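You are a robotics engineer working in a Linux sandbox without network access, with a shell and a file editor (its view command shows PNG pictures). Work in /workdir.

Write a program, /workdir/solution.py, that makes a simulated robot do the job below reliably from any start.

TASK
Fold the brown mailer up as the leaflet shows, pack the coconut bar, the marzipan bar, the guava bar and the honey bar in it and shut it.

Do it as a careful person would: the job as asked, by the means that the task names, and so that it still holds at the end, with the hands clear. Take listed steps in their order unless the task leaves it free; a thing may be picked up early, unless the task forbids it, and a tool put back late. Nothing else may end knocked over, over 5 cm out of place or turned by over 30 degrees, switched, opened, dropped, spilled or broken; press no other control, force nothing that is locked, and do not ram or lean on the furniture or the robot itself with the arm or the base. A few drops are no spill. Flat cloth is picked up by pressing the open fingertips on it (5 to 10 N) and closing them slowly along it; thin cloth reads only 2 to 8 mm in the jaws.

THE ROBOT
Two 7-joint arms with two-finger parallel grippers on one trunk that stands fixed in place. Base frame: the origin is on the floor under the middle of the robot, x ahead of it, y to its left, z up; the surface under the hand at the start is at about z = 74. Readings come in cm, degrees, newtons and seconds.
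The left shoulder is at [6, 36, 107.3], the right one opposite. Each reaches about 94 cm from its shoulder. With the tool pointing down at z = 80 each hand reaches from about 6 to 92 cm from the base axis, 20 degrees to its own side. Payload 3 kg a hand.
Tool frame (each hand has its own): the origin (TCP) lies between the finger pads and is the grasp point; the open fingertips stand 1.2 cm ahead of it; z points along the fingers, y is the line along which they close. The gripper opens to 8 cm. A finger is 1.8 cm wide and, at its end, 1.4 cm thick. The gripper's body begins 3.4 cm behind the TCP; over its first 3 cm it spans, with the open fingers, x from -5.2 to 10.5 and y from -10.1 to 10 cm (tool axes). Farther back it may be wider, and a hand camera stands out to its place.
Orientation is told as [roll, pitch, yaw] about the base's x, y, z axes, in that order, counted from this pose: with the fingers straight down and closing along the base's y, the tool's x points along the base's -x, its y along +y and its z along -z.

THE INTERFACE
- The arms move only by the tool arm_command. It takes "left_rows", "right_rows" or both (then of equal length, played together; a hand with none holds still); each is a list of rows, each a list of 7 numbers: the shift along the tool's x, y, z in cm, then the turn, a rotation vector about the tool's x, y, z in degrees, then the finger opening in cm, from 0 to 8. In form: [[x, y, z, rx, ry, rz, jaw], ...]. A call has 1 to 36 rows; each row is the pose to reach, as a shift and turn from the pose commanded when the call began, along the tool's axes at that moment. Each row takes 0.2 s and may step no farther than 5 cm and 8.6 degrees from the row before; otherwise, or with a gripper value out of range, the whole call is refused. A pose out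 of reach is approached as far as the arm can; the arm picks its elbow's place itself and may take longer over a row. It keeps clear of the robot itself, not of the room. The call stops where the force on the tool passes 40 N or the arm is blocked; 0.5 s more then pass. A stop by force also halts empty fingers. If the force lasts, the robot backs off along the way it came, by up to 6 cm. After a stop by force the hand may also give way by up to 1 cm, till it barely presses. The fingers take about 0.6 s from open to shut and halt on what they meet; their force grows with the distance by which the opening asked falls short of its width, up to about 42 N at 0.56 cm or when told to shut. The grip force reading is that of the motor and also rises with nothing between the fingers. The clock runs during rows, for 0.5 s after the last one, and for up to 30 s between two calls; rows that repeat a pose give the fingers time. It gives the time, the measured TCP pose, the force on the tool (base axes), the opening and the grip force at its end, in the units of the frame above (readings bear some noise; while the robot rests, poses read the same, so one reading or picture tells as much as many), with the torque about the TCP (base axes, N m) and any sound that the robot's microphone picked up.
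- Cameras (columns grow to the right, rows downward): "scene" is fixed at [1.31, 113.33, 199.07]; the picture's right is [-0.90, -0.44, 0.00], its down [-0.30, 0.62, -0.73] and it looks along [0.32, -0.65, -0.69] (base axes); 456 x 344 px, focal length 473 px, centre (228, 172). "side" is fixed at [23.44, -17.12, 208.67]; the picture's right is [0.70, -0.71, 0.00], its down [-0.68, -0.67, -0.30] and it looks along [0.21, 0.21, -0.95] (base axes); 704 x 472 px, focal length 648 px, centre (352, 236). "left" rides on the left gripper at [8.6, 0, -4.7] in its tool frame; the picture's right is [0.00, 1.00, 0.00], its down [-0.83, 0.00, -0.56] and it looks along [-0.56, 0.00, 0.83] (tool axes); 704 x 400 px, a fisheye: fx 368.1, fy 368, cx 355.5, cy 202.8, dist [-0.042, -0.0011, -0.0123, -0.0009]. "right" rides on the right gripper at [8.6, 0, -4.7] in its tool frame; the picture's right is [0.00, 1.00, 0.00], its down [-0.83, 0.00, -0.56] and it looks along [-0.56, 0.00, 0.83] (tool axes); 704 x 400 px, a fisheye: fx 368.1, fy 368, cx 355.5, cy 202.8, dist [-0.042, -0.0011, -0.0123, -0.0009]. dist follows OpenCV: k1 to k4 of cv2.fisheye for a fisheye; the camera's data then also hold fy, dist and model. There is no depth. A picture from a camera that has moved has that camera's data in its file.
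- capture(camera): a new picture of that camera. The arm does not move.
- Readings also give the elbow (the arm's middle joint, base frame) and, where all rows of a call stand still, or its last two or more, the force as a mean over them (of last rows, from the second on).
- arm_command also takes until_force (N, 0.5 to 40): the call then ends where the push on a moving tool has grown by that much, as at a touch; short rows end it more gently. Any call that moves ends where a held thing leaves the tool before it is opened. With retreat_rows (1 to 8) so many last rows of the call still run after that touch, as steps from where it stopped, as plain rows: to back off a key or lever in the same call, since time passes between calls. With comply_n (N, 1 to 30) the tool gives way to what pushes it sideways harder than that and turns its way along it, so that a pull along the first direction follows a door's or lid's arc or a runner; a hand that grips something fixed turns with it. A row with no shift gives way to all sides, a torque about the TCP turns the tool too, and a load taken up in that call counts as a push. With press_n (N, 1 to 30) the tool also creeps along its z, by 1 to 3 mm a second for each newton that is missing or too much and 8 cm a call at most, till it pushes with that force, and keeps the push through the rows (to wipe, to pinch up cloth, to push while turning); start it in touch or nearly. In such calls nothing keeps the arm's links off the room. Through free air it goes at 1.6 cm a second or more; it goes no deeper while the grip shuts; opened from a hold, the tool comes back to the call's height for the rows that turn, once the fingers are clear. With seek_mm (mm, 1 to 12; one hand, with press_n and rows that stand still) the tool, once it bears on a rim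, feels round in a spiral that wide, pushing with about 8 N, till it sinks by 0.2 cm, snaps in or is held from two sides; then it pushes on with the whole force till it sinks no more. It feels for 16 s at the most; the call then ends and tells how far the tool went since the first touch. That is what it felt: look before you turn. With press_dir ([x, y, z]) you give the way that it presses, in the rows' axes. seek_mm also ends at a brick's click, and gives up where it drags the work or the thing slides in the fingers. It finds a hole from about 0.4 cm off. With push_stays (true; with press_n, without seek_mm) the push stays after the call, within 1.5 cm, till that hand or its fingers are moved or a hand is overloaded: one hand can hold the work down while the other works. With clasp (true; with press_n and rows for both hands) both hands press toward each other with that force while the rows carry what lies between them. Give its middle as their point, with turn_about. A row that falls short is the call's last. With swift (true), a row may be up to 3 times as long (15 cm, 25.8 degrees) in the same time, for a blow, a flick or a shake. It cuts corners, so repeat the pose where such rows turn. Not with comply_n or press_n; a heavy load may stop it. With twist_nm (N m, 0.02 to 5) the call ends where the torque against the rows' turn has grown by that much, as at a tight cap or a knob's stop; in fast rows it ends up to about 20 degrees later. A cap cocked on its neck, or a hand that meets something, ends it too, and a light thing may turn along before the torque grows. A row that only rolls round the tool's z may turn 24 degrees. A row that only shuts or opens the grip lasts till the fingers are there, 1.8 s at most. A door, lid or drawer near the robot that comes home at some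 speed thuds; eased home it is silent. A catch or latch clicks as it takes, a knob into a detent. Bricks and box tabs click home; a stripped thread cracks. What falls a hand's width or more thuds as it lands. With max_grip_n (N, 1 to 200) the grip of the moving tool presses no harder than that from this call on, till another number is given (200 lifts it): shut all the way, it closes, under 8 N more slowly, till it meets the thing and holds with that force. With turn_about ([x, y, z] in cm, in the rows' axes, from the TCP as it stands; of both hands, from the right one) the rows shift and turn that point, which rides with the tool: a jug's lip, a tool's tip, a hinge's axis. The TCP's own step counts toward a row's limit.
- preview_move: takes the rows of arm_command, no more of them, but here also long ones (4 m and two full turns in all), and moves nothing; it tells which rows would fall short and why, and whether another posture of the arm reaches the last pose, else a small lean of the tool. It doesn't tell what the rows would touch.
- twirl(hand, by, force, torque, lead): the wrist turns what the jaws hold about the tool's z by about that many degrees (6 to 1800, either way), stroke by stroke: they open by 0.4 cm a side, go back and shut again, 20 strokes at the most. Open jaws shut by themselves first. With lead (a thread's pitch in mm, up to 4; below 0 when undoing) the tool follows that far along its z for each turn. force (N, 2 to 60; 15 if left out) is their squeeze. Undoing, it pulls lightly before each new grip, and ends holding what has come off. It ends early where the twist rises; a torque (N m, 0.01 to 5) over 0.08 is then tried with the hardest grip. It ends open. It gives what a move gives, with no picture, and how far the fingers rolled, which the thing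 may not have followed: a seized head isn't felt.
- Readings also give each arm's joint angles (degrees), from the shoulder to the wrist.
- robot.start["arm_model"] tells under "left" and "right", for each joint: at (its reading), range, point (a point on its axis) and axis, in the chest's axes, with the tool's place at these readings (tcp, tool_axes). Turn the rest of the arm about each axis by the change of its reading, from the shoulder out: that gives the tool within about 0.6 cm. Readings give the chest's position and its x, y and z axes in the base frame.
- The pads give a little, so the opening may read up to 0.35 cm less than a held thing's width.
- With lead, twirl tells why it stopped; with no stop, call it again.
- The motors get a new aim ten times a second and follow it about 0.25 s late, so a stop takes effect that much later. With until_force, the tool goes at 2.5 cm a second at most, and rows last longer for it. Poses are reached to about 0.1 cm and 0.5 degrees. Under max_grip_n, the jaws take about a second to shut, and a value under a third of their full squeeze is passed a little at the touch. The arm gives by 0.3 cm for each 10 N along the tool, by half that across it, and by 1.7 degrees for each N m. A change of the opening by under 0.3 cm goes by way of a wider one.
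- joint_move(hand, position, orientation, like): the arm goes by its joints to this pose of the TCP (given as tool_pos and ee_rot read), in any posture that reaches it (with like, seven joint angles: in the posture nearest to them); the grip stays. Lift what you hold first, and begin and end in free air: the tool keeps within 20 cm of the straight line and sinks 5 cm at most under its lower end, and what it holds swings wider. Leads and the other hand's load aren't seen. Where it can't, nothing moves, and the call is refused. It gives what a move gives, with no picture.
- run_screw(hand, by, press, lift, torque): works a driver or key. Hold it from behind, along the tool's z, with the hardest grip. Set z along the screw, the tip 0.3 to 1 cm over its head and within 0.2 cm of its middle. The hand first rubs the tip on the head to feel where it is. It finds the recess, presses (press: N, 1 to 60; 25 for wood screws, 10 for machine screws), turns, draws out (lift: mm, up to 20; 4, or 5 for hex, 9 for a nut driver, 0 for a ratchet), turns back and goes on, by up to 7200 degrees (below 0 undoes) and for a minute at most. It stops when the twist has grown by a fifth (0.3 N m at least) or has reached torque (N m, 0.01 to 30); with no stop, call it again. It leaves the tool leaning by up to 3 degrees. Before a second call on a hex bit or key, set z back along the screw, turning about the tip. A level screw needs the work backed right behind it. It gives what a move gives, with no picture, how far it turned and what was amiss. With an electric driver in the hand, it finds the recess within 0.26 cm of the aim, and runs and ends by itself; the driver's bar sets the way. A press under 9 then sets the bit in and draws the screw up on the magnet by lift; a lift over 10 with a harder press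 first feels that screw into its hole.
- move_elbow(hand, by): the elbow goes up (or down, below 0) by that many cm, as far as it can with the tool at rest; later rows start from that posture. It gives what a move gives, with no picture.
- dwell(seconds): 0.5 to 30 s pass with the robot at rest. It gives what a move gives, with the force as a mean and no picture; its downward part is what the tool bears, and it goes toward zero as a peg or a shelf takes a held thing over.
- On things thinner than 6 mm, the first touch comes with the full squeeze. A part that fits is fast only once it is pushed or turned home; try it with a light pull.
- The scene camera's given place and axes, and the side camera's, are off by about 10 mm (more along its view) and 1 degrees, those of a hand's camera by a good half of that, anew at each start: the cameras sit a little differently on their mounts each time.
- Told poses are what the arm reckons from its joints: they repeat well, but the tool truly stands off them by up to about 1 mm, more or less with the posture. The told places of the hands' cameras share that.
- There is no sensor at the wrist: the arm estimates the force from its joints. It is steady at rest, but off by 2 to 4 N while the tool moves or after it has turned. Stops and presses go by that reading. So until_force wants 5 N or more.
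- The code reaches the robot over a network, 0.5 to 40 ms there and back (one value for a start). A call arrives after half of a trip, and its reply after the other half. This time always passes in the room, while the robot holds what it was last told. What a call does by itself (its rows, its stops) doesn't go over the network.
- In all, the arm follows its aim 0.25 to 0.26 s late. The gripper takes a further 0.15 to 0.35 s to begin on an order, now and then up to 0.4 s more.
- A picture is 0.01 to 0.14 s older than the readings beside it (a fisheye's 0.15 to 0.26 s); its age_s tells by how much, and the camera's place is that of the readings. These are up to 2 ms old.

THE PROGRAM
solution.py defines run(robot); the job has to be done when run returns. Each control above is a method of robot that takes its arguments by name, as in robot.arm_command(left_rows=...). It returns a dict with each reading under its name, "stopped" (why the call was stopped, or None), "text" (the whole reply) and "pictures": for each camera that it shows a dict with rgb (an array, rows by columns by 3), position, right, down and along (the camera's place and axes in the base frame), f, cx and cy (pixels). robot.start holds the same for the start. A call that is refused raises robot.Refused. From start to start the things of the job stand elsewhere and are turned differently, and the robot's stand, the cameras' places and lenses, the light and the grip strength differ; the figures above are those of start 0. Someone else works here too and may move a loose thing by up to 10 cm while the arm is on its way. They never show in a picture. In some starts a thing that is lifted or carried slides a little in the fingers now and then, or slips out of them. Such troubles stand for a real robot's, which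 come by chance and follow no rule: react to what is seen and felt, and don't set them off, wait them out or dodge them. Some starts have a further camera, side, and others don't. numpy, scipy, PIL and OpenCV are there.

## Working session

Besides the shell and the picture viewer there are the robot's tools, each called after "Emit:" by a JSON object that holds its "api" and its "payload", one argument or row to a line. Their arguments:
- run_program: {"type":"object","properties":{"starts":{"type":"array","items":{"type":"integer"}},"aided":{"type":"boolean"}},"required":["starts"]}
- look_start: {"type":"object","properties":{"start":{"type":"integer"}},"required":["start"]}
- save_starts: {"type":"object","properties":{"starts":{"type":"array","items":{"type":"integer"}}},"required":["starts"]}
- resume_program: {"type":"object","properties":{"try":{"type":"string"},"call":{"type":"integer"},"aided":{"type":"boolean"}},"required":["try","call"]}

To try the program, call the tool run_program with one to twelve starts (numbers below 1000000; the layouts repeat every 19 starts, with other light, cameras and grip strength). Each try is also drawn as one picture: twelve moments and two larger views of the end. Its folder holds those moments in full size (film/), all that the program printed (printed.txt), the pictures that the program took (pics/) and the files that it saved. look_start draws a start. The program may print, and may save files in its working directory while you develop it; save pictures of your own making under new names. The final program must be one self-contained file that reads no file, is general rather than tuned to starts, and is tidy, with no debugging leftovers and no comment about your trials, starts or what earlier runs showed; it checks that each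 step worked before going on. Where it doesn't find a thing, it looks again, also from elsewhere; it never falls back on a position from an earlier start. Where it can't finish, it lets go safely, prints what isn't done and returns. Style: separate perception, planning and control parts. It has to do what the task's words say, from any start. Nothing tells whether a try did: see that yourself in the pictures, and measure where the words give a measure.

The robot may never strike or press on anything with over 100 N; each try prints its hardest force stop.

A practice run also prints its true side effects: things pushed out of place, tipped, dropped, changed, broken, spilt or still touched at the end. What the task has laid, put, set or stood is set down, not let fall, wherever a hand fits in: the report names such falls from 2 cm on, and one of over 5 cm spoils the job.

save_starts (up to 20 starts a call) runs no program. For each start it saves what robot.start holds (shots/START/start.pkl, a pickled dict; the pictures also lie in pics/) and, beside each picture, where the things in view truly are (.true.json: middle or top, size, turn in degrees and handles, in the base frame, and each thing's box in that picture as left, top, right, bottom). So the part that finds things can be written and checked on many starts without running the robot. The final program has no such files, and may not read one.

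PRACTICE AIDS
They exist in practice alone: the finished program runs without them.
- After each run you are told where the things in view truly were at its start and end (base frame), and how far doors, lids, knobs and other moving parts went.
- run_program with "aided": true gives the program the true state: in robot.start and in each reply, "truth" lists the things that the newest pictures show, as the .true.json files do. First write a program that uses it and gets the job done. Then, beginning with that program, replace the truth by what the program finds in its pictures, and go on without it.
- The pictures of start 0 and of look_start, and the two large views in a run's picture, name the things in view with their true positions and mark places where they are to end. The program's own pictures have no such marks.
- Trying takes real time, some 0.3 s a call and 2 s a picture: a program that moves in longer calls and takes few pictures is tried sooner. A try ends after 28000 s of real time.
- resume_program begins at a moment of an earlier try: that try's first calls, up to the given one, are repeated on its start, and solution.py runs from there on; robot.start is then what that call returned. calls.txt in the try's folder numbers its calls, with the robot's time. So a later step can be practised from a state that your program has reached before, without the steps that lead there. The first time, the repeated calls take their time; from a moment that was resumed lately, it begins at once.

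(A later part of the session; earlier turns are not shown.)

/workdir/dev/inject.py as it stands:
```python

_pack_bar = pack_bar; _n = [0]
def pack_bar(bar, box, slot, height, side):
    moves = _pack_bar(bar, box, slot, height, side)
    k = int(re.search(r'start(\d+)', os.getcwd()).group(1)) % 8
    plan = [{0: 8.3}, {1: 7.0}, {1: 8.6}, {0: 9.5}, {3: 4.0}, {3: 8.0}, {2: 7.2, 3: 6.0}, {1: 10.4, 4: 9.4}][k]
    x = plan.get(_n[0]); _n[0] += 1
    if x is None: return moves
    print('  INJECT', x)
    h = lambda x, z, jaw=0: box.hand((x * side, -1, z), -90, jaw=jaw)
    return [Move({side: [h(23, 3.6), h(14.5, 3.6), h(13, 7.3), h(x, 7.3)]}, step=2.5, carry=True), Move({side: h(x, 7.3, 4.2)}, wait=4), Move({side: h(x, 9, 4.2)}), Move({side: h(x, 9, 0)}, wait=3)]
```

Emit:
{"api": "run_program", "payload": {
  "starts": [232,233,234,235,236,237,238,239],
  "aided": true
}}

```text
start 232: the program ran to its end; ended at 697 s after 433 calls; force stops 3, the hardest at 40 N; side effects: parcel cocada was dropped, not set down; coconut bar was let fall 5 cm into its place; picture: runs/082_start232/film.png
truly, at the start (base frame, cm): brown mailer middle [49.1, 5.4, 74.1], turned 109.0 degrees; coconut bar middle [46.3, 37.9, 74.8], turned -159.0 degrees; brown mailer inside top [48.7, 5.3, 74.3], turned 109.0 degrees; marzipan bar middle [56.1, 35.6, 74.8], turned -8.0 degrees; guava bar middle [61.3, -23.9, 74.8], turned 163.0 degrees; honey bar middle [41.5, -31.4, 74.8], turned -162.0 degrees; brown mailer right front ear middle [52.3, 19.0, 74.1], turned to -0.0 degrees (shut 90.0, open 0.0); brown mailer left inner wall middle [55.0, -11.3, 74.1], turned to -0.0 degrees (shut 90.0, open 0.0); brown mailer right inner wall middle [43.2, 22.2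, 74.1], turned to 0.0 degrees (shut 90.0, open 0.0); brown mailer left wall top middle [54.1, -8.8, 74.1], turned to -0.0 degrees (shut 90.0, open 0.0); brown mailer left front ear middle [60.0, -3.1, 74.1], turned to -0.0 degrees (shut 90.0, open 0.0); brown mailer right wall top middle [44.1, 19.7, 74.1], turned to 0.0 degrees (shut 90.0, open 0.0); brown mailer left outer wall middle [53.2, -6.2, 74.1], turned to -0.0 degrees (shut 90.0, open 0.0); brown mailer right outer wall middle [45.0, 17.1, 74.1], turned to -0.0 degrees (shut 90.0, open 0.0); brown mailer front wall middle [56.3, 8.0, 74.1], turned to 0.0 degrees (shut 90.0, open 0.0); brown mailer left back ear middle [45.9, -8.1, 74.1], turned to 0.0 degrees (shut 90.0, open 0.0)
truly, at the end (base frame, cm): brown mailer middle [45.4, -10.3, 74.1], turned -91.0 degrees; coconut bar middle [44.4, -3.0, 75.9], turned 179.0 degrees; brown mailer inside top [45.8, -10.3, 74.3], turned -91.0 degrees; marzipan bar middle [56.1, 35.6, 74.8], turned -8.0 degrees; guava bar middle [62.7, -33.0, 74.8], turned -180.0 degrees; honey bar middle [41.5, -31.4, 74.8], turned -162.0 degrees; brown mailer right lid wing middle [51.2, -20.8, 84.1], turned to 0.5 degrees (shut 90.0, open 0.0); brown mailer right wall top middle [45.3, -19.9, 79.1], turned to 90.1 degrees (shut 90.0, open 0.0); brown mailer tuck flap middle [51.9, -10.4, 91.1], turned to 0.4 degrees (shut 90.0, open 0.0); brown mailer left lid wing middle [51.5, 0.0, 84.1], turned to 0.5 degrees (shut 90.0, open 0.0); brown mailer right front ear middle [42.2, -19.8, 76.7], turned to 89.3 degrees (shut 90.0, open 0.0); brown mailer right outer wall middle [45.3, -20.2, 76.6], turned to 89.3 degrees (shut 90.0, open 0.0); brown mailer right inner wall middle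 [45.4, -19.5, 76.7], turned to 89.1 degrees (shut 90.0, open 0.0); brown mailer right back ear middle [48.5, -19.9, 76.6], turned to 89.4 degrees (shut 90.0, open 0.0); brown mailer lid middle [51.4, -10.4, 84.0], turned to -0.2 degrees (shut 90.0, open 0.0); brown mailer left wall top middle [45.5, -0.8, 79.1], turned to 90.3 degrees (shut 90.0, open 0.0)
truly, parts that move: brown mailer right front ear turns from 90 (shut) to 0 (open) degrees: -0 at the start, -0 to 165 on the way, 89.3 at the end; brown mailer left inner wall turns from 90 (shut) to 0 (open) degrees: -0 at the start, -0 to 100.6 on the way, 88.9 at the end; brown mailer right inner wall turns from 90 (shut) to 0 (open) degrees: 0 at the start, 0 to 109.4 on the way, 89.1 at the end; brown mailer left wall top turns from 90 (shut) to 0 (open) degrees: -0 at the start, -0.5 to 97.5 on the way, 90.3 at the end; brown mailer left front ear turns from 90 (shut) to 0 (open) degrees: -0 at the start, -0 to 163.6 on the way, 89.3 at the end; brown mailer right wall top turns from 90 (shut) to 0 (open) degrees: 0 at the start, 0 to 97.1 on the way, 90.1 at the end; brown mailer left outer wall turns from 90 (shut) to 0 (open) degrees: -0 at the start, -0.1 to 90.4 on the way, 89.3 at the end; brown mailer right outer wall turns from 90 (shut) to 0 (open) degrees: -0 at the start, -0.1 to 90.5 on the way, 89.3 at the end

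start 233: the program ran to its end; ended at 734 s after 428 calls; force stops 2, the hardest at 40 N; side effects: marzipan bar was let fall 4 cm into its place; picture: runs/082_start233/film.png
truly, at the start (base frame, cm): brown mailer middle [65.9, 6.4, 74.1], turned -174.0 degrees; coconut bar middle [56.0, 33.3, 74.8], turned 46.0 degrees; brown mailer inside top [66.0, 6.0, 74.3], turned -174.0 degrees; marzipan bar middle [64.3, 23.5, 74.8], turned 21.0 degrees; guava bar middle [52.6, -34.8, 74.8], turned 80.0 degrees; honey bar middle [61.7, -39.2, 74.8], turned -24.0 degrees; brown mailer front wall middle [65.2, 13.9, 74.1], turned to 0.0 degrees (shut 90.0, open 0.0); brown mailer right front ear middle [53.5, 12.7, 74.1], turned to -0.0 degrees (shut 90.0, open 0.0); brown mailer left front ear middle [76.8, 15.0, 74.1], turned to -0.0 degrees (shut 90.0, open 0.0); brown mailer right lid wing middle [57.0, -9.7, 74.1], turned to 0.0 degrees (shut 90.0, open 0.0); brown mailer right outer wall middle [53.7, 5.2, 74.1], turned to -0.0 degrees (shut 90.0, open 0.0); brown mailer right wall top middle [50.9, 4.9, 74.1], turned to 0.0 degrees (shut 90.0, open 0.0); brown mailer tuck flap middle [68.1, -15.6, 74.1], turned to -0.0 degrees (shut 90.0, open 0.0); brown mailer right inner wall middle [48.2, 4.7, 74.1], turned to 0.0 degrees (shut 90.0, open 0.0); brown mailer right back ear middle [55.0, -2.2, 74.1], turned to 0.0 degrees (shut 90.0, open 0.0); brown mailer lid middle [67.4, -8.6, 74.1], turned to -0.0 degrees (shut 90.0, open 0.0)
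truly, at the end (base frame, cm): brown mailer middle [46.7, -29.8, 74.1], turned -91.0 degrees; coconut bar middle [46.2, -24.6, 75.1], turned 179.0 degrees; brown mailer inside top [47.1, -29.9, 74.3], turned -91.0 degrees; marzipan bar middle [45.2, -22.5, 76.8], turned -1.0 degrees; guava bar middle [53.9, -42.3, 74.8], turned 115.0 degrees; honey bar middle [61.7, -39.2, 74.8], turned -24.0 degrees; brown mailer right lid wing middle [52.4, -40.4, 84.1], turned to 0.3 degrees (shut 90.0, open 0.0); brown mailer right wall top middle [46.5, -39.4, 79.0], turned to 93.1 degrees (shut 90.0, open 0.0); brown mailer right front ear middle [43.3, -39.3, 76.7], turned to 89.4 degrees (shut 90.0, open 0.0); brown mailer tuck flap middle [53.1, -30.0, 91.1], turned to 0.6 degrees (shut 90.0, open 0.0); brown mailer left lid wing middle [52.8, -19.5, 84.1], turned to 0.4 degrees (shut 90.0, open 0.0); brown mailer right outer wall middle [46.5, -39.7, 76.6], turned to 89.4 degrees (shut 90.0, open 0.0); brown mailer right inner wall middle [46.5, -39.0, 76.6], turned to 86.1 degrees (shut 90.0, open 0.0); brown mailer right back ear middle [49.6, -39.4, 76.6], turned to 89.4 degrees (shut 90.0, open 0.0); brown mailer lid middle [52.6, -30.0, 84.0], turned to -0.2 degrees (shut 90.0, open 0.0); brown mailer front wall middle [41.3, -29.7, 76.6], turned to 84.5 degrees (shut 90.0, open 0.0)
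truly, parts that move: brown mailer front wall turns from 90 (shut) to 0 (open) degrees: 0 at the start, 0 to 100.9 on the way, 84.5 at the end; brown mailer right front ear turns from 90 (shut) to 0 (open) degrees: -0 at the start, -0 to 166.1 on the way, 89.4 at the end; brown mailer left front ear turns from 90 (shut) to 0 (open) degrees: -0 at the start, -0 to 164.3 on the way, 89.4 at the end; brown mailer right lid wing turns from 90 (shut) to 0 (open) degrees: 0 at the start, 0 to 1.1 on the way, 0.3 at the end; brown mailer right outer wall turns from 90 (shut) to 0 (open) degrees: -0 at the start, -0 to 90.5 on the way, 89.4 at the end; brown mailer right wall top turns from 90 (shut) to 0 (open) degrees: 0 at the start, 0 to 99.1 on the way, 93.1 at the end; brown mailer tuck flap turns from 90 (shut) to 0 (open) degrees: -0 at the start, -0 to 0.8 on the way, 0.6 at the end; brown mailer right inner wall turns from 90 (shut) to 0 (open) degrees: 0 at the start, 0 to 103.8 on the way, 86.1 at the end

start 234: the program ran to its end; ended at 601 s after 334 calls; force stops 4, the hardest at 40 N; side effects: marzipan bar was let fall 4 cm into its place; picture: runs/082_start234/film.png
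truly, at the start (base frame, cm): brown mailer middle [45.6, -0.2, 74.1], turned -73.0 degrees; coconut bar middle [50.8, 27.6, 74.8], turned -127.0 degrees; brown mailer inside top [45.9, -0.1, 74.3], turned -73.0 degrees; marzipan bar middle [60.8, 32.0, 74.8], turned -99.0 degrees; guava bar middle [42.4, -32.3, 74.8], turned -128.0 degrees; honey bar middle [69.5, -11.4, 74.8], turned -112.0 degrees; brown mailer right inner wall middle [50.6, -17.3, 74.1], turned to 0.0 degrees (shut 90.0, open 0.0); brown mailer right wall top middle [49.9, -14.7, 74.1], turned to 0.0 degrees (shut 90.0, open 0.0); brown mailer left lid wing middle [57.1, 14.1, 74.1], turned to 0.0 degrees (shut 90.0, open 0.0); brown mailer right outer wall middle [49.1, -12.0, 74.1], turned to -0.0 degrees (shut 90.0, open 0.0); brown mailer left back ear middle [49.4, 13.1, 74.1], turned to 0.0 degrees (shut 90.0, open 0.0); brown mailer right back ear middle [56.0, -9.3, 74.1], turned to 0.0 degrees (shut 90.0, open 0.0); brown mailer left inner wall middle [40.5, 16.8, 74.1], turned to 0.0 degrees (shut 90.0, open 0.0); brown mailer left wall top middle [41.3, 14.2, 74.1], turned to 0.0 degrees (shut 90.0, open 0.0); brown mailer right front ear middle [41.7, -13.6, 74.1], turned to -0.0 degrees (shut 90.0, open 0.0); brown mailer left outer wall middle [42.1, 11.6, 74.1], turned to -0.0 degrees (shut 90.0, open 0.0)
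truly, at the end (base frame, cm): brown mailer middle [43.2, -9.4, 74.1], turned -91.0 degrees; coconut bar middle [42.5, -4.2, 75.1], turned -2.0 degrees; brown mailer inside top [43.6, -9.4, 74.3], turned -91.0 degrees; marzipan bar middle [42.6, -1.7, 77.4], turned -1.0 degrees; guava bar middle [42.4, -32.3, 74.8], turned -128.0 degrees; honey bar middle [63.1, -32.9, 74.8], turned -180.0 degrees; brown mailer left lid wing middle [49.4, 0.9, 84.1], turned to 0.1 degrees (shut 90.0, open 0.0); brown mailer left wall top middle [43.3, 0.1, 79.0], turned to 91.1 degrees (shut 90.0, open 0.0); brown mailer tuck flap middle [49.8, -9.6, 91.1], turned to 0.2 degrees (shut 90.0, open 0.0); brown mailer left outer wall middle [43.3, 0.4, 76.6], turned to 89.4 degrees (shut 90.0, open 0.0); brown mailer left inner wall middle [43.3, -0.3, 76.7], turned to 88.1 degrees (shut 90.0, open 0.0); brown mailer left front ear middle [40.2, 0.1, 76.6], turned to 89.4 degrees (shut 90.0, open 0.0); brown mailer lid middle [49.2, -9.5, 84.0], turned to -0.1 degrees (shut 90.0, open 0.0); brown mailer left back ear middle [46.5, 0.0, 76.6], turned to 89.4 degrees (shut 90.0, open 0.0); brown mailer right lid wing middle [49.0, -20.0, 84.1], turned to 0.8 degrees (shut 90.0, open 0.0); brown mailer front wall middle [37.8, -9.3, 76.6], turned to 85.1 degrees (shut 90.0, open 0.0)
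truly, parts that move: brown mailer right inner wall turns from 90 (shut) to 0 (open) degrees: 0 at the start, 0 to 109.2 on the way, 88.6 at the end; brown mailer right wall top turns from 90 (shut) to 0 (open) degrees: 0 at the start, 0 to 99.1 on the way, 90.6 at the end; brown mailer left lid wing turns from 90 (shut) to 0 (open) degrees: 0 at the start, 0 to 0.1 on the way, 0.1 at the end; brown mailer right outer wall turns from 90 (shut) to 0 (open) degrees: -0 at the start, -0.1 to 90.5 on the way, 89.4 at the end; brown mailer left back ear turns from 90 (shut) to 0 (open) degrees: 0 at the start, -2.9 to 155.1 on the way, 89.4 at the end; brown mailer right back ear turns from 90 (shut) to 0 (open) degrees: 0 at the start, -1.4 to 155.5 on the way, 89.4 at the end; brown mailer left inner wall turns from 90 (shut) to 0 (open) degrees: 0 at the start, 0 to 109.1 on the way, 88.1 at the end; brown mailer left wall top turns from 90 (shut) to 0 (open) degrees: 0 at the start, -0.5 to 95.9 on the way, 91.1 at the end

start 235: the program ran to its end; ended at 588 s after 323 calls; force stops 5, the hardest at 40 N; side effects: none; picture: runs/082_start235/film.png
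truly, at the start (base frame, cm): brown mailer middle [66.9, 3.1, 74.1], turned 146.0 degrees; coconut bar middle [60.8, 23.6, 74.8], turned -45.0 degrees; brown mailer inside top [66.6, 2.8, 74.3], turned 146.0 degrees; marzipan bar middle [49.0, 26.3, 74.8], turned 176.0 degrees; guava bar middle [55.6, -30.9, 74.8], turned -156.0 degrees; honey bar middle [68.7, -31.0, 74.8], turned -139.0 degrees; brown mailer right front ear middle [61.4, 15.9, 74.1], turned to -0.0 degrees (shut 90.0, open 0.0); brown mailer left lid wing middle [66.9, -15.3, 74.1], turned to 0.0 degrees (shut 90.0, open 0.0); brown mailer tuck flap middle [54.4, -15.1, 74.1], turned to -0.0 degrees (shut 90.0, open 0.0); brown mailer right inner wall middle [52.2, 13.2, 74.1], turned to 0.0 degrees (shut 90.0, open 0.0); brown mailer right wall top middle [54.4, 11.6, 74.1], turned to 0.0 degrees (shut 90.0, open 0.0); brown mailer right outer wall middle [56.7, 10.1, 74.1], turned to -0.0 degrees (shut 90.0, open 0.0); brown mailer lid middle [58.4, -9.3, 74.1], turned to -0.0 degrees (shut 90.0, open 0.0); brown mailer left back ear middle [72.3, -9.7, 74.1], turned to 0.0 degrees (shut 90.0, open 0.0); brown mailer front wall middle [71.1, 9.4, 74.1], turned to 0.0 degrees (shut 90.0, open 0.0); brown mailer back wall middle [62.6, -3.2, 74.1], turned to -0.0 degrees (shut 90.0, open 0.0)
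truly, at the end (base frame, cm): brown mailer middle [48.7, -0.1, 74.1], turned -90.0 degrees; coconut bar middle [47.6, 5.6, 75.1], turned 0.0 degrees; brown mailer inside top [49.1, -0.1, 74.3], turned -90.0 degrees; marzipan bar middle [47.7, 33.0, 74.8], turned 179.0 degrees; guava bar middle [55.6, -30.9, 74.8], turned -156.0 degrees; honey bar middle [68.7, -31.0, 74.8], turned -139.0 degrees; brown mailer left lid wing middle [54.7, 10.4, 84.1], turned to 0.4 degrees (shut 90.0, open 0.0); brown mailer left wall top middle [48.7, 9.5, 79.0], turned to 92.4 degrees (shut 90.0, open 0.0); brown mailer tuck flap middle [55.4, -0.1, 91.1], turned to 0.8 degrees (shut 90.0, open 0.0); brown mailer left outer wall middle [48.7, 9.8, 76.6], turned to 89.4 degrees (shut 90.0, open 0.0); brown mailer left inner wall middle [48.7, 9.1, 76.7], turned to 86.8 degrees (shut 90.0, open 0.0); brown mailer left back ear middle [51.8, 9.5, 76.7], turned to 89.4 degrees (shut 90.0, open 0.0); brown mailer left front ear middle [45.5, 9.5, 76.7], turned to 89.4 degrees (shut 90.0, open 0.0); brown mailer lid middle [54.7, -0.1, 84.0], turned to -0.0 degrees (shut 90.0, open 0.0); brown mailer right lid wing middle [54.7, -10.5, 84.1], turned to 0.8 degrees (shut 90.0, open 0.0); brown mailer back wall middle [54.0, -0.1, 76.6], turned to 84.7 degrees (shut 90.0, open 0.0)
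truly, parts that move: brown mailer right front ear turns from 90 (shut) to 0 (open) degrees: -0 at the start, -0 to 164.5 on the way, 89.4 at the end; brown mailer left lid wing turns from 90 (shut) to 0 (open) degrees: 0 at the start, 0 to 0.6 on the way, 0.4 at the end; brown mailer tuck flap turns from 90 (shut) to 0 (open) degrees: -0 at the start, -0 to 1 on the way, 0.8 at the end; brown mailer right inner wall turns from 90 (shut) to 0 (open) degrees: 0 at the start, 0 to 110.7 on the way, 88.2 at the end; brown mailer right wall top turns from 90 (shut) to 0 (open) degrees: 0 at the start, 0 to 98.4 on the way, 90.9 at the end; brown mailer right outer wall turns from 90 (shut) to 0 (open) degrees: -0 at the start, -0 to 90.5 on the way, 89.4 at the end; brown mailer lid turns from 90 (shut) to 0 (open) degrees: -0 at the start, -0.2 to 10.3 on the way, -0 at the end; brown mailer left back ear turns from 90 (shut) to 0 (open) degrees: 0 at the start, -2.5 to 156.6 on the way, 89.4 at the end

start 236: the program ran to its end; ended at 710 s after 376 calls; force stops 1, the hardest at 40 N; side effects: parcel miel was dropped, not set down; honey bar was let fall 5 cm into its place; picture: runs/082_start236/film.png
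truly, at the start (base frame, cm): brown mailer middle [46.1, -14.5, 74.1], turned -105.0 degrees; coconut bar middle [52.9, 11.8, 74.8], turned 46.0 degrees; brown mailer inside top [46.5, -14.6, 74.3], turned -105.0 degrees; marzipan bar middle [43.3, 19.9, 74.8], turned -6.0 degrees; guava bar middle [61.6, -41.0, 74.8], turned -107.0 degrees; honey bar middle [37.1, -41.1, 74.8], turned -90.0 degrees; brown mailer left inner wall middle [50.8, 2.7, 74.1], turned to 0.0 degrees (shut 90.0, open 0.0); brown mailer left wall top middle [50.1, 0.1, 74.1], turned to 0.0 degrees (shut 90.0, open 0.0); brown mailer right back ear middle [50.2, -27.7, 74.1], turned to 0.0 degrees (shut 90.0, open 0.0); brown mailer left back ear middle [56.4, -5.2, 74.1], turned to 0.0 degrees (shut 90.0, open 0.0); brown mailer right inner wall middle [41.4, -31.6, 74.1], turned to 0.0 degrees (shut 90.0, open 0.0); brown mailer right lid wing middle [57.9, -28.6, 74.1], turned to 0.0 degrees (shut 90.0, open 0.0); brown mailer right wall top middle [42.1, -29.0, 74.1], turned to 0.0 degrees (shut 90.0, open 0.0); brown mailer left outer wall middle [49.3, -2.6, 74.1], turned to -0.0 degrees (shut 90.0, open 0.0); brown mailer right outer wall middle [42.8, -26.3, 74.1], turned to -0.0 degrees (shut 90.0, open 0.0); brown mailer left lid wing middle [63.5, -8.4, 74.1], turned to 0.0 degrees (shut 90.0, open 0.0)
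truly, at the end (base frame, cm): brown mailer middle [47.4, 0.3, 74.1], turned -88.0 degrees; coconut bar middle [46.0, 5.8, 75.1], turned -178.0 degrees; brown mailer inside top [47.8, 0.3, 74.3], turned -88.0 degrees; marzipan bar middle [46.3, 1.9, 75.1], turned 2.0 degrees; honey bar middle [46.4, -2.2, 75.9], turned 179.0 degrees; brown mailer right wall top middle [47.7, -9.2, 79.0], turned to 91.6 degrees (shut 90.0, open 0.0); brown mailer left wall top middle [47.0, 9.8, 79.1], turned to 90.5 degrees (shut 90.0, open 0.0); brown mailer left front ear middle [43.8, 9.7, 76.7], turned to 89.4 degrees (shut 90.0, open 0.0); brown mailer right front ear middle [44.6, -9.4, 76.7], turned to 89.4 degrees (shut 90.0, open 0.0); brown mailer right outer wall middle [47.8, -9.6, 76.6], turned to 89.4 degrees (shut 90.0, open 0.0); brown mailer left outer wall middle [47.0, 10.1, 76.6], turned to 89.4 degrees (shut 90.0, open 0.0); brown mailer left lid wing middle [47.3, 8.9, 77.1], turned to 92.3 degrees (shut 90.0, open 0.0); brown mailer right lid wing middle [47.9, -8.3, 77.1], turned to 93.8 degrees (shut 90.0, open 0.0); brown mailer right inner wall middle [47.7, -8.9, 76.7], turned to 87.5 degrees (shut 90.0, open 0.0); brown mailer left inner wall middle [47.0, 9.4, 76.7], turned to 88.6 degrees (shut 90.0, open 0.0); brown mailer right back ear middle [50.7, -9.1, 76.5], turned to 89.4 degrees (shut 90.0, open 0.0)
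truly, parts that move: brown mailer left inner wall turns from 90 (shut) to 0 (open) degrees: 0 at the start, 0 to 109.9 on the way, 88.6 at the end; brown mailer left wall top turns from 90 (shut) to 0 (open) degrees: 0 at the start, -0.6 to 98.5 on the way, 90.5 at the end; brown mailer right back ear turns from 90 (shut) to 0 (open) degrees: 0 at the start, -1.4 to 155.7 on the way, 89.4 at the end; brown mailer left back ear turns from 90 (shut) to 0 (open) degrees: 0 at the start, -3.2 to 155.4 on the way, 89.4 at the end; brown mailer right inner wall turns from 90 (shut) to 0 (open) degrees: 0 at the start, 0 to 108.1 on the way, 87.5 at the end; brown mailer right lid wing turns from 90 (shut) to 0 (open) degrees: 0 at the start, 0 to 172 on the way, 93.8 at the end; brown mailer right wall top turns from 90 (shut) to 0 (open) degrees: 0 at the start, 0 to 98.4 on the way, 91.6 at the end; brown mailer left outer wall turns from 90 (shut) to 0 (open) degrees: -0 at the start, -0.1 to 90.5 on the way, 89.4 at the end

start 237: the program ran to its end; ended at 1024 s after 556 calls; force stops 1, the hardest at 40 N; side effects: none; picture: runs/082_start237/film.png
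truly, at the start (base frame, cm): brown mailer middle [43.7, -5.3, 74.1], turned -124.0 degrees; coconut bar middle [40.2, 16.8, 74.8], turned -13.0 degrees; brown mailer inside top [44.0, -5.5, 74.3], turned -124.0 degrees; marzipan bar middle [69.1, 21.7, 74.8], turned 66.0 degrees; guava bar middle [36.6, -29.4, 74.8], turned -3.0 degrees; honey bar middle [67.3, -27.9, 74.8], turned -25.0 degrees; brown mailer right lid wing middle [50.3, -22.5, 74.1], turned to 0.0 degrees (shut 90.0, open 0.0); brown mailer right back ear middle [43.2, -19.2, 74.1], turned to 0.0 degrees (shut 90.0, open 0.0); brown mailer right inner wall middle [33.6, -19.9, 74.1], turned to 0.0 degrees (shut 90.0, open 0.0); brown mailer right wall top middle [35.1, -17.7, 74.1], turned to 0.0 degrees (shut 90.0, open 0.0); brown mailer right outer wall middle [36.7, -15.4, 74.1], turned to -0.0 degrees (shut 90.0, open 0.0); brown mailer lid middle [56.1, -13.8, 74.1], turned to -0.0 degrees (shut 90.0, open 0.0); brown mailer left inner wall middle [53.7, 9.4, 74.1], turned to 0.0 degrees (shut 90.0, open 0.0); brown mailer tuck flap middle [61.9, -17.8, 74.1], turned to -0.0 degrees (shut 90.0, open 0.0); brown mailer back wall middle [50.0, -9.6, 74.1], turned to -0.0 degrees (shut 90.0, open 0.0); brown mailer left wall top middle [52.2, 7.2, 74.1], turned to 0.0 degrees (shut 90.0, open 0.0)
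truly, at the end (base frame, cm): brown mailer middle [46.3, 0.0, 74.1], turned -91.0 degrees; coconut bar middle [45.4, 5.6, 75.1], turned 0.0 degrees; brown mailer inside top [46.7, 0.0, 74.3], turned -91.0 degrees; marzipan bar middle [45.5, 1.8, 75.1], turned 179.0 degrees; guava bar middle [45.6, -5.6, 75.1], turned -1.0 degrees; honey bar middle [60.3, -32.5, 74.8], turned 0.0 degrees; brown mailer right lid wing middle [52.2, -10.5, 84.1], turned to 0.3 degrees (shut 90.0, open 0.0); brown mailer left lid wing middle [52.4, 10.4, 84.1], turned to 0.2 degrees (shut 90.0, open 0.0); brown mailer left wall top middle [46.4, 9.6, 79.1], turned to 90.3 degrees (shut 90.0, open 0.0); brown mailer right wall top middle [46.2, -9.5, 79.0], turned to 90.7 degrees (shut 90.0, open 0.0); brown mailer left outer wall middle [46.4, 9.9, 76.6], turned to 89.4 degrees (shut 90.0, open 0.0); brown mailer right outer wall middle [46.2, -9.8, 76.6], turned to 89.4 degrees (shut 90.0, open 0.0); brown mailer left front ear middle [43.4, 9.6, 76.5], turned to 89.4 degrees (shut 90.0, open 0.0); brown mailer right front ear middle [43.3, -9.4, 76.5], turned to 89.4 degrees (shut 90.0, open 0.0); brown mailer left inner wall middle [46.4, 9.2, 76.7], turned to 88.8 degrees (shut 90.0, open 0.0); brown mailer right inner wall middle [46.2, -9.1, 76.7], turned to 88.4 degrees (shut 90.0, open 0.0)
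truly, parts that move: brown mailer right lid wing turns from 90 (shut) to 0 (open) degrees: 0 at the start, 0 to 1.1 on the way, 0.3 at the end; brown mailer right back ear turns from 90 (shut) to 0 (open) degrees: 0 at the start, -1.4 to 153.8 on the way, 89.4 at the end; brown mailer right inner wall turns from 90 (shut) to 0 (open) degrees: 0 at the start, 0 to 108.8 on the way, 88.4 at the end; brown mailer right wall top turns from 90 (shut) to 0 (open) degrees: 0 at the start, 0 to 98.3 on the way, 90.7 at the end; brown mailer right outer wall turns from 90 (shut) to 0 (open) degrees: -0 at the start, -0 to 90.5 on the way, 89.4 at the end; brown mailer lid turns from 90 (shut) to 0 (open) degrees: -0 at the start, -0.2 to 10 on the way, -0.2 at the end; brown mailer left inner wall turns from 90 (shut) to 0 (open) degrees: 0 at the start, 0 to 109.9 on the way, 88.8 at the end; brown mailer tuck flap turns from 90 (shut) to 0 (open) degrees: -0 at the start, -0 to 1.5 on the way, 1.1 at the end

start 238: the program ran to its end; ended at 803 s after 474 calls; force stops 2, the hardest at 40 N; side effects: parcel ate was dropped, not set down; guava bar was let fall 6 cm into its place; picture: runs/082_start238/film.png
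truly, at the start (base frame, cm): brown mailer middle [57.2, 4.3, 74.1], turned 108.0 degrees; coconut bar middle [49.8, 42.6, 74.8], turned 175.0 degrees; brown mailer inside top [56.8, 4.2, 74.3], turned 108.0 degrees; marzipan bar middle [38.1, 21.3, 74.8], turned -152.0 degrees; guava bar middle [46.7, -21.7, 74.8], turned -134.0 degrees; honey bar middle [46.1, -34.7, 74.8], turned 118.0 degrees; brown mailer right inner wall middle [51.8, 21.3, 74.1], turned to 0.0 degrees (shut 90.0, open 0.0); brown mailer left inner wall middle [62.6, -12.6, 74.1], turned to 0.0 degrees (shut 90.0, open 0.0); brown mailer right wall top middle [52.6, 18.7, 74.1], turned to 0.0 degrees (shut 90.0, open 0.0); brown mailer left wall top middle [61.8, -10.1, 74.1], turned to 0.0 degrees (shut 90.0, open 0.0); brown mailer right front ear middle [60.7, 17.7, 74.1], turned to -0.0 degrees (shut 90.0, open 0.0); brown mailer left outer wall middle [61.0, -7.4, 74.1], turned to -0.0 degrees (shut 90.0, open 0.0); brown mailer right outer wall middle [53.4, 16.0, 74.1], turned to -0.0 degrees (shut 90.0, open 0.0); brown mailer left back ear middle [53.7, -9.1, 74.1], turned to 0.0 degrees (shut 90.0, open 0.0); brown mailer left front ear middle [67.9, -4.6, 74.1], turned to -0.0 degrees (shut 90.0, open 0.0); brown mailer left lid wing middle [46.0, -10.3, 74.1], turned to 0.0 degrees (shut 90.0, open 0.0)
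truly, at the end (base frame, cm): brown mailer middle [48.0, 8.7, 74.1], turned -93.0 degrees; coconut bar middle [47.8, 14.2, 75.1], turned 177.0 degrees; brown mailer inside top [48.4, 8.6, 74.3], turned -93.0 degrees; marzipan bar middle [47.5, 10.4, 75.1], turned 177.0 degrees; guava bar middle [46.4, 1.5, 75.1], turned 177.0 degrees; honey bar middle [46.1, -34.7, 74.8], turned 118.0 degrees; brown mailer tuck flap middle [54.7, 8.3, 91.1], turned to 0.3 degrees (shut 90.0, open 0.0); brown mailer left lid wing middle [54.7, 18.7, 84.1], turned to 0.4 degrees (shut 90.0, open 0.0); brown mailer left wall top middle [48.6, 18.2, 79.1], turned to 90.3 degrees (shut 90.0, open 0.0); brown mailer right lid wing middle [53.4, -2.1, 84.1], turned to 0.7 degrees (shut 90.0, open 0.0); brown mailer left front ear middle [45.5, 18.3, 76.6], turned to 89.4 degrees (shut 90.0, open 0.0); brown mailer left outer wall middle [48.6, 18.5, 76.6], turned to 89.4 degrees (shut 90.0, open 0.0); brown mailer left inner wall middle [48.6, 17.8, 76.7], turned to 88.8 degrees (shut 90.0, open 0.0); brown mailer left back ear middle [51.7, 18.0, 76.7], turned to 89.4 degrees (shut 90.0, open 0.0); brown mailer lid middle [54.1, 8.3, 84.0], turned to -0.1 degrees (shut 90.0, open 0.0); brown mailer right wall top middle [47.5, -0.9, 79.0], turned to 91.6 degrees (shut 90.0, open 0.0)
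truly, parts that move: brown mailer right inner wall turns from 90 (shut) to 0 (open) degrees: 0 at the start, 0 to 110.3 on the way, 87.6 at the end; brown mailer left inner wall turns from 90 (shut) to 0 (open) degrees: 0 at the start, 0 to 110.8 on the way, 88.8 at the end; brown mailer right wall top turns from 90 (shut) to 0 (open) degrees: 0 at the start, 0 to 98.5 on the way, 91.6 at the end; brown mailer left wall top turns from 90 (shut) to 0 (open) degrees: 0 at the start, -0.5 to 95.7 on the way, 90.3 at the end; brown mailer right front ear turns from 90 (shut) to 0 (open) degrees: -0 at the start, -0 to 164.8 on the way, 89.4 at the end; brown mailer left outer wall turns from 90 (shut) to 0 (open) degrees: -0 at the start, -0 to 90.5 on the way, 89.4 at the end; brown mailer right outer wall turns from 90 (shut) to 0 (open) degrees: -0 at the start, -0 to 90.5 on the way, 89.4 at the end; brown mailer left back ear turns from 90 (shut) to 0 (open) degrees: 0 at the start, -3.1 to 154 on the way, 89.4 at the end

start 239: the program ran to its end; ended at 928 s after 484 calls; force stops 4, the hardest at 43 N; side effects: none; picture: runs/082_start239/film.png
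truly, at the start (base frame, cm): brown mailer middle [44.6, -1.1, 74.1], turned -79.0 degrees; coconut bar middle [41.9, 29.4, 74.8], turned 19.0 degrees; brown mailer inside top [45.0, -1.0, 74.3], turned -79.0 degrees; marzipan bar middle [51.6, 22.3, 74.8], turned 94.0 degrees; guava bar middle [47.1, -39.5, 74.8], turned -54.0 degrees; honey bar middle [61.6, -23.1, 74.8], turned 65.0 degrees; brown mailer left back ear middle [49.7, 11.9, 74.1], turned to 0.0 degrees (shut 90.0, open 0.0); brown mailer left inner wall middle [41.1, 16.4, 74.1], turned to 0.0 degrees (shut 90.0, open 0.0); brown mailer left wall top middle [41.7, 13.7, 74.1], turned to 0.0 degrees (shut 90.0, open 0.0); brown mailer right inner wall middle [48.1, -18.5, 74.1], turned to 0.0 degrees (shut 90.0, open 0.0); brown mailer left lid wing middle [57.4, 12.1, 74.1], turned to 0.0 degrees (shut 90.0, open 0.0); brown mailer left outer wall middle [42.2, 11.0, 74.1], turned to -0.0 degrees (shut 90.0, open 0.0); brown mailer right back ear middle [54.2, -11.1, 74.1], turned to 0.0 degrees (shut 90.0, open 0.0); brown mailer right lid wing middle [61.5, -8.4, 74.1], turned to 0.0 degrees (shut 90.0, open 0.0); brown mailer right wall top middle [47.5, -15.9, 74.1], turned to 0.0 degrees (shut 90.0, open 0.0); brown mailer right outer wall middle [47.0, -13.1, 74.1], turned to -0.0 degrees (shut 90.0, open 0.0)
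truly, at the end (base frame, cm): brown mailer middle [44.0, 0.1, 74.1], turned -84.0 degrees; coconut bar middle [42.8, -0.6, 75.1], turned 9.0 degrees; brown mailer inside top [44.4, 0.2, 74.3], turned -84.0 degrees; marzipan bar middle [43.6, -4.1, 75.1], turned -173.0 degrees; guava bar middle [43.7, -7.3, 75.1], turned -173.0 degrees; honey bar middle [45.3, -5.6, 76.8], turned 4.0 degrees; brown mailer right wall top middle [45.0, -9.4, 79.0], turned to 91.8 degrees (shut 90.0, open 0.0); brown mailer lid middle [44.3, 0.2, 80.0], turned to 79.6 degrees (shut 90.0, open 0.0); brown mailer right front ear middle [41.9, -9.7, 76.7], turned to 89.4 degrees (shut 90.0, open 0.0); brown mailer right lid wing middle [44.8, -8.4, 78.3], turned to 93.4 degrees (shut 90.0, open 0.0); brown mailer left wall top middle [42.9, 9.6, 79.1], turned to 90.2 degrees (shut 90.0, open 0.0); brown mailer left lid wing middle [42.9, 8.4, 78.4], turned to 100.8 degrees (shut 90.0, open 0.0); brown mailer tuck flap middle [39.2, -0.4, 78.9], turned to 93.4 degrees (shut 90.0, open 0.0); brown mailer right outer wall middle [45.1, -9.7, 76.6], turned to 89.4 degrees (shut 90.0, open 0.0); brown mailer right inner wall middle [45.0, -9.0, 76.7], turned to 87.4 degrees (shut 90.0, open 0.0); brown mailer right back ear middle [48.0, -9.0, 76.5], turned to 89.4 degrees (shut 90.0, open 0.0)
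truly, parts that move: brown mailer left back ear turns from 90 (shut) to 0 (open) degrees: 0 at the start, -2.5 to 156.2 on the way, 89.4 at the end; brown mailer left inner wall turns from 90 (shut) to 0 (open) degrees: 0 at the start, 0 to 100.2 on the way, 88.9 at the end; brown mailer left wall top turns from 90 (shut) to 0 (open) degrees: 0 at the start, -0.5 to 97 on the way, 90.2 at the end; brown mailer right inner wall turns from 90 (shut) to 0 (open) degrees: 0 at the start, 0 to 101.7 on the way, 87.4 at the end; brown mailer left lid wing turns from 90 (shut) to 0 (open) degrees: 0 at the start, 0 to 172 on the way, 100.8 at the end; brown mailer left outer wall turns from 90 (shut) to 0 (open) degrees: -0 at the start, -0 to 90.5 on the way, 89.4 at the end; brown mailer right back ear turns from 90 (shut) to 0 (open) degrees: 0 at the start, -1.4 to 156.8 on the way, 89.4 at the end; brown mailer right lid wing turns from 90 (shut) to 0 (open) degrees: 0 at the start, -0.2 to 172 on the way, 93.4 at the end
```

```bash
cd /workdir && for d in runs/082_*; do echo "## $d"; grep -E "INJECT|Could|GAVE|TROU|slipped|bars |Error|== end" $d/log.txt | cut -c1-150 | uniq -c | sed 's/^ *//' ; done
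```

```text
## runs/082_start232
1 == 0 find the mailer and the bars call 0 t=0
1   INJECT 8.3
6 Could not pack the coconut bar: the bar lies in the lid's way
1 GAVE UP
## runs/082_start233
1 == 0 find the mailer and the bars call 0 t=0
1 Could not put the marzipan bar aside: the bar slipped from the fingers
1   bars c[-5.6,-0.8,1.1,0.1] seen [-5.6,-0.8,0.6]
1   INJECT 7.0
6 Could not pack the marzipan bar: the bar lies in the lid's way
1 GAVE UP
## runs/082_start234
1 == 0 find the mailer and the bars call 0 t=0
1   bars c[-5.6,-0.9,1.1,-0.4] seen [-5.8,-0.9,0.5]
1   INJECT 8.6
1 Could not pack the marzipan bar: the arm was stopped: stopped in row 8 (left hand): the force on the tool passed its limit at 40 N (the readings are f
1 Could not pack the marzipan bar: the arm was stopped: stopped in row 11 (left hand): the force on the tool passed its limit at 40 N (the readings are 
2 Could not pack the marzipan bar: the bar lies in the lid's way
2 Could not pack the marzipan bar: the arm was stopped: stopped in row 11 (left hand): the force on the tool passed its limit at 40 N (the readings are 
1 GAVE UP
## runs/082_start235
1 == 0 find the mailer and the bars call 0 t=0
1   INJECT 9.5
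1 Could not pack the coconut bar: the bar is not in the box
2 Could not pack the coconut bar: the arm was stopped: stopped in row 14 (left hand): the force on the tool passed its limit at 40 N (the readings are f
3 Could not pack the coconut bar: the arm was stopped: stopped in row 15 (left hand): the force on the tool passed its limit at 40 N (the readings are f
1 GAVE UP
## runs/082_start236
1 == 0 find the mailer and the bars call 0 t=0
1   bars c[-5.6,-1.0,1.1,-0.1] seen [-5.7,-0.8,0.9]
1   bars c[-5.6,-1.0,1.1,-0.1] m[-1.7,-0.9,1.1,-0.1] seen [-1.9,-0.6,1.3]
1   bars c[-5.6,-1.0,1.1,-0.1] m[-1.7,-0.9,1.1,-0.1] g[5.6,-0.7,1.1,-0.1] seen [5.7,-0.7,0.5]
1   INJECT 4.0
1   bars c[-5.6,-1.0,1.1,-0.1] m[-1.7,-0.9,1.1,-0.1] g[5.6,-0.7,1.1,-0.1] h[2.5,-0.9,1.9,-0.1] seen [2.2,-0.5,1.7]
1 == end call 376 t 709.6
## runs/082_start237
1 == 0 find the mailer and the bars call 0 t=0
1   bars c[-5.6,-1.0,1.1,0.6] seen [-5.7,-0.8,0.5]
1   bars c[-5.6,-1.0,1.1,0.6] m[-1.8,-0.8,1.1,-0.4] seen [-1.8,-0.7,0.8]
1   bars c[-5.6,-1.0,1.1,0.6] m[-1.8,-0.8,1.1,-0.4] g[5.6,-0.6,1.1,-0.4] seen [5.7,-0.7,0.6]
6 Could not pack the honey bar: the hand cannot get at the bar
1 GAVE UP
## runs/082_start238
1 == 0 find the mailer and the bars call 0 t=0
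1   bars c[-5.6,-0.5,1.1,0.1] seen [-5.5,-0.8,0.4]
1   bars c[-5.6,-0.5,1.1,0.1] m[-1.7,-0.6,1.1,0.1] seen [-1.7,-0.7,0.7]
1   INJECT 7.2
6 Could not pack the guava bar: the bar lies in the lid's way
1 GAVE UP
## runs/082_start239
1 == 0 find the mailer and the bars call 0 t=0
1 Could not raise the back wall: the arm was stopped: stopped in row 11 (right hand): the force on the tool passed its limit at 40 N (the readings are f
1   bars c[-5.4,-0.8,1.1,0.1] seen [-5.4,-0.7,1.1]
1   INJECT 10.4
1 Could not pack the marzipan bar: the bar is not in the box
1   bars c[-5.4,-0.8,1.1,0.1] m[-1.9,-0.7,1.1,0.1] seen [-1.9,-0.6,1.0]
1   bars c[-5.4,-0.8,1.1,0.1] m[-1.9,-0.7,1.1,0.1] g[5.5,-0.8,1.1,1.1] seen [5.5,-0.8,0.8]
1   INJECT 9.4
1 Could not pack the honey bar: the bar is not in the box
1 Could not pack the honey bar: the arm was stopped: stopped in row 14 (right hand): the force on the tool passed its limit at 43 N (the readings are fr
1 Could not pack the honey bar: the arm was stopped: stopped in row 14 (right hand): the force on the tool passed its limit at 40 N (the readings are fr
1 Could not pack the honey bar: the arm was stopped: stopped in row 15 (right hand): the force on the tool passed its limit at 40 N (the readings are fr
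1 Could not pack the honey bar: the bar lies on the mailer's base
1   bars c[0.6,-0.9,1.1,2.1] m[4.0,-0.6,1.1,1.1] g[7.2,-0.8,1.1,1.1] h[5.5,0.3,2.8,0.1] seen [5.1,1.2,1.6]
6 Could not shut the lid: the lid does not go all the way down
1 GAVE UP
```

```bash
cd /workdir; sed -n '/== 14/,$p' runs/082_start237/log.txt | head -34 | cut -c1-170; grep -n "==" runs/082_start237/log.txt | tail -3
```

```text
== 14 pack the honey bar call 313 t=570
    .314/0 l[0,-1,-2]j8.00 r[2,0,3]j8.00 [-0.0,-0.0,-0.3]  
  look 316 q=0.91 0s moved [-0.0,0.0,0.0] err [-0.0,0.0,0.3]
    .317/0 l[-1,-3,-2]j8.00 r[-1,0,0]j8.00 [0.0,-0.0,-0.3]  
    .318/1 l[0,-3,0]j8.00 r[-1,-1,2]j8.00 [0.0,-0.0,-0.3]  
    .320/0 l[1,0,1]j8.00 r[0,2,0]j8.00 [0.0,-0.0,-0.3]  
    .323/0 l[-2,-1,0]j8.00 r[0,-2,0]j8.00 [0.0,-0.0,-0.3]  
    .324/1 l[0,-1,0]j8.00 r[0,0,0]j8.00 [0.0,-0.0,-0.3]  
    .326/0 l[0,-1,-2]j8.00 r[-1,0,-1]j8.00 [0.0,-0.0,-0.3]  
    .329/0 l[1,-1,0]j8.00 r[1,1,2]j8.00 [0.0,-0.0,-0.3]  
    .330/1 l[0,-2,-1]j8.00 r[-1,0,-1]j8.00 [0.0,-0.0,-0.3]  
    .332/0 l[0,0,-1]j8.00 r[-1,1,-1]j8.00 [0.0,-0.0,-0.3]  
    .335/0 l[1,-1,-1]j8.00 r[1,1,-1]j8.00 [0.0,-0.0,-0.3]  
    .336/1 l[-1,-1,-2]j8.00 r[0,0,1]j8.00 [0.0,-0.0,-0.3]  
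    .338/0 l[1,0,-2]j8.00 r[-2,0,-1]j8.00 [0.0,-0.0,-0.3]  
    .341/0 l[0,-1,0]j8.00 r[-2,1,1]j8.00 [0.0,-0.0,-0.3]  
    .342/1 l[0,-1,-2]j8.00 r[0,-1,1]j8.00 [0.0,-0.0,-0.3]  
    .344/0 l[0,-1,0]j8.00 r[0,0,-2]j8.00 [0.0,-0.0,-0.3]  
    .347/0 l[0,-2,-1]j8.00 r[0,0,0]j8.00 [0.0,-0.0,-0.3]  
    .348/1 l[-1,-2,0]j8.00 r[0,-1,0]j8.00 [0.0,-0.0,-0.3]  
    .350/0 l[1,-1,0]j8.00 r[-1,-1,0]j8.00 [0.0,-0.0,-0.3]  
Could not pack the honey bar: the hand cannot get at the bar
    .353/0 l[1,-1,0]j8.00 r[-1,-1,-1]j8.00 [0.0,-0.0,-0.3]  
    .354/0 l[1,-1,-2]j8.00 r[3,0,2]j8.00 [0.0,-0.0,-0.3]  
  look 357 q=0.92 0s moved [-0.0,-0.0,-0.0] err [-0.0,0.0,0.3]
    .358/0 l[1,-2,0]j8.00 r[1,1,-1]j8.00 [0.0,-0.0,-0.3]  
    .359/1 l[0,-1,0]j8.00 r[0,-1,2]j8.00 [0.0,-0.0,-0.3]  
    .361/0 l[0,0,-1]j8.00 r[-1,-1,-1]j8.00 [0.0,-0.0,-0.3]  
    .364/0 l[-1,-2,-2]j8.00 r[1,-1,1]j8.00 [0.0,-0.0,-0.3]  
    .365/1 l[0,-2,-2]j8.00 r[-2,0,1]j8.00 [0.0,-0.0,-0.3]  
    .367/0 l[0,0,0]j8.00 r[0,0,0]j8.00 [0.0,-0.0,-0.3]  
    .370/0 l[1,-1,-2]j8.00 r[-2,-1,-2]j8.00 [0.0,-0.0,-0.3]  
    .371/1 l[1,-2,-2]j8.00 r[1,2,2]j8.00 [0.0,-0.0,-0.3]  
    .373/0 l[1,-1,1]j8.00 r[2,1,1]j8.00 [0.0,-0.0,-0.3]  
239:== 12 pack the marzipan bar call 277 t=506
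254:== 13 pack the guava bar call 295 t=539
269:== 14 pack the honey bar call 313 t=570
```

```bash
cd /workdir && ls runs/082_start237/pics | grep png | sed -n '150,200p' | tr '\n' ' '; echo; sed -n '/^class View/,/^def /p' src/b_perception.py; sed -n '/^# Bars/,$p' src/b_perception.py; grep -n "^def \|^class \|^# " src/b_perception.py
```

```text
514_right.png 518_right.png 520_left.png 521_right.png 524_right.png 526_left.png 527_right.png 530_left.png 531_right.png 534_right.png 536_left.png 537_right.png 540_right.png 542_left.png 543_right.png 547_right.png 549_left.png 550_right.png 553_right.png 555_left.png 556_right.png 559_right.png 561_left.png 562_right.png 565_right.png 567_left.png 568_right.png 573_left.png 574_right.png 577_right.png 579_left.png 580_right.png 583_right.png 585_left.png 586_right.png 589_right.png 591_left.png 592_right.png 595_right.png 597_left.png 598_right.png 602_right.png 604_left.png 605_right.png 608_right.png 610_left.png 611_right.png 
class View:
    """One picture from a hand camera, sorted by colour, without its own fingers and the other hand."""

    def __init__(self, picture, camera, jaw, other_hand):
        self.picture, self.camera = picture, camera
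        level = np.log(cv2.GaussianBlur(np.asarray(picture["rgb"], np.float32), (0, 0), 0.8) + 2)
        self.lit = level.max(axis=2) > np.median(level) - 1.0
        height, width = self.lit.shape
        row, column = np.mgrid[:height, :width]
        off = np.abs(column - picture["cx"])
        fingers = (row > 0.78 * height) & (off > 0.025 * (jaw - 2) * width)
        self.usable = ~fingers & ~self._covered_by(other_hand) & (np.hypot(off, row - picture["cy"]) < 0.5 * width)
        chroma = level[..., :2] - level[..., 1:]
        if camera.grey is None:
            camera.grey = self._table_chroma(chroma)
        self.tint = chroma - camera.grey
        self.brown = np.clip(self.tint.sum(axis=2) / CARD_TINT.sum(), -0.1, 1.1)
        self.smooth = cv2.GaussianBlur(self.tint, (0, 0), 1.2)
        self.card = np.linalg.norm(self.smooth - CARD_TINT, axis=2) < 0.13
        self.grey = np.linalg.norm(self.smooth, axis=2) < 0.1

    def _covered_by(self, hand):
        mask = np.zeros(self.lit.shape, np.uint8)
        for spans in HAND_BLOCKS:
            corners = hand.pos + vec(*itertools.product(*spans)) @ hand.rot.T
            cv2.fillConvexPoly(mask, cv2.convexHull(self.project(corners).astype(np.int32)), 1)
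        return mask > 0

    def _table_chroma(self, chroma):
        """The table is the least warm of the large things in front of the robot."""
        pixels = self.project(grid(np.arange(45, 63), np.arange(-45, 46)).reshape(-1, 3))
        seen = np.column_stack([self.sample(chroma[..., i], pixels) for i in range(2)])
        seen = seen[np.isfinite(seen[:, 0])]
        warmth = seen.sum(axis=1)
        return np.median(seen[warmth < np.percentile(warmth, 10) + 0.2], axis=0)

    def place(self):
        axes = np.column_stack([self.picture[key] for key in ("right", "down", "along")])
        mount = self.camera.mount
        return vec(*self.picture["position"]) + axes @ mount[:3], axes @ turn(*mount[3:])

    def _bend(self, angle):
        return angle * np.polyval([*self.picture["dist"][::-1], 1], angle ** 2)

    def project(self, points):
        origin, axes = self.place()
        x, y, z = np.moveaxis((points - origin) @ axes, -1, 0)
        radius = np.hypot(x, y) + 1e-9
        angle = np.minimum(np.arctan2(radius, z), 1.3)
        scale = self._bend(angle) / radius
        return np.stack([self.picture["cx"] + self.picture["f"] * x * scale,
                         self.picture["cy"] + self.picture["fy"] * y * scale], axis=-1)

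    def cast(self, pixels, z):
        """Where the pixels' rays meet the level `z`."""
        origin, axes = self.place()
        flat = (pixels - vec(self.picture["cx"], self.picture["cy"])) / (self.picture["f"], self.picture["fy"])
        radius = np.linalg.norm(flat, axis=1, keepdims=True) + 1e-9
        angles = np.linspace(0, 1.3, 200)
        angle = np.interp(radius, self._bend(angles), angles)
        rays = np.hstack([flat / radius * np.sin(angle), np.cos(angle)]) @ axes.T
        return origin[:2] + rays[:, :2] * (z - origin[2]) / np.minimum(rays[:, 2:], -0.05)

    def wrappers(self, name):
        """Masks of this bar's colour: plain, with what a sheen has paled, and in light thrown by card."""
        tints = vec(BAR_TINTS[name], *BAR_TINTS.values(), 1.1 * CARD_TINT)
        squares = (tints ** 2).sum(axis=1)

        def wins(scores, least=0):
            return (scores[..., 0] >= scores.max(axis=2)) & (scores[..., 0] > least)

        plain, browned = (wins((self.tint - cast * CARD_TINT) @ tints.T - squares / 2) for cast in (0, 0.7))
        pale = ndimage.binary_opening(wins(self.smooth @ tints.T / np.sqrt(squares), 0.13), iterations=3)
        return plain, ndimage.binary_propagation(plain, mask=plain | pale), browned

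    def sample(self, image, pixels, unseen=np.nan, order=1):
        where = [pixels[..., 1], pixels[..., 0]]
        values = ndimage.map_coordinates(image.astype(np.float32), where, order=order)
        return np.where(ndimage.map_coordinates(self.usable, where, order=0), values, unseen)

    def silhouette(self, mailer):
        mask = np.zeros(self.lit.shape, np.uint8)
        for outline in np.split(self.project(mailer.rims()[0]), RIM_ENDS):
            cv2.fillPoly(mask, [outline.round().astype(np.int32)], 1)
        return mask


def search_mailer(views, mailer, reach, swing):
3:# ----------------------------------------------------------------------------
4:# Perception
5:# ----------------------------------------------------------------------------
7:# Tints are (log red/green, log green/blue), counted from the grey of the table.
13:# Blocks round a hand's fingers, body, camera and wrist: their spans along the tool's axes.
18:def grid(xs, ys, z=TABLE_Z):
22:class Camera:
30:class View:
117:def search_mailer(views, mailer, reach, swing):
136:def find_edges(view, mailer, reach):
166:def fit_mailer(views, guess, loose=(), calibrate=False):
200:def search_fold(views, mailer, name):
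211:def track_mailer(views, mailer, changed):
225:def find_table(views):
244:def fit_block(outline, eye, shaded):
266:def find_bars(view, mask, shaded):
282:def wrapper_contrast(view, bar):
296:def find_bar(views, name, box=None):
```

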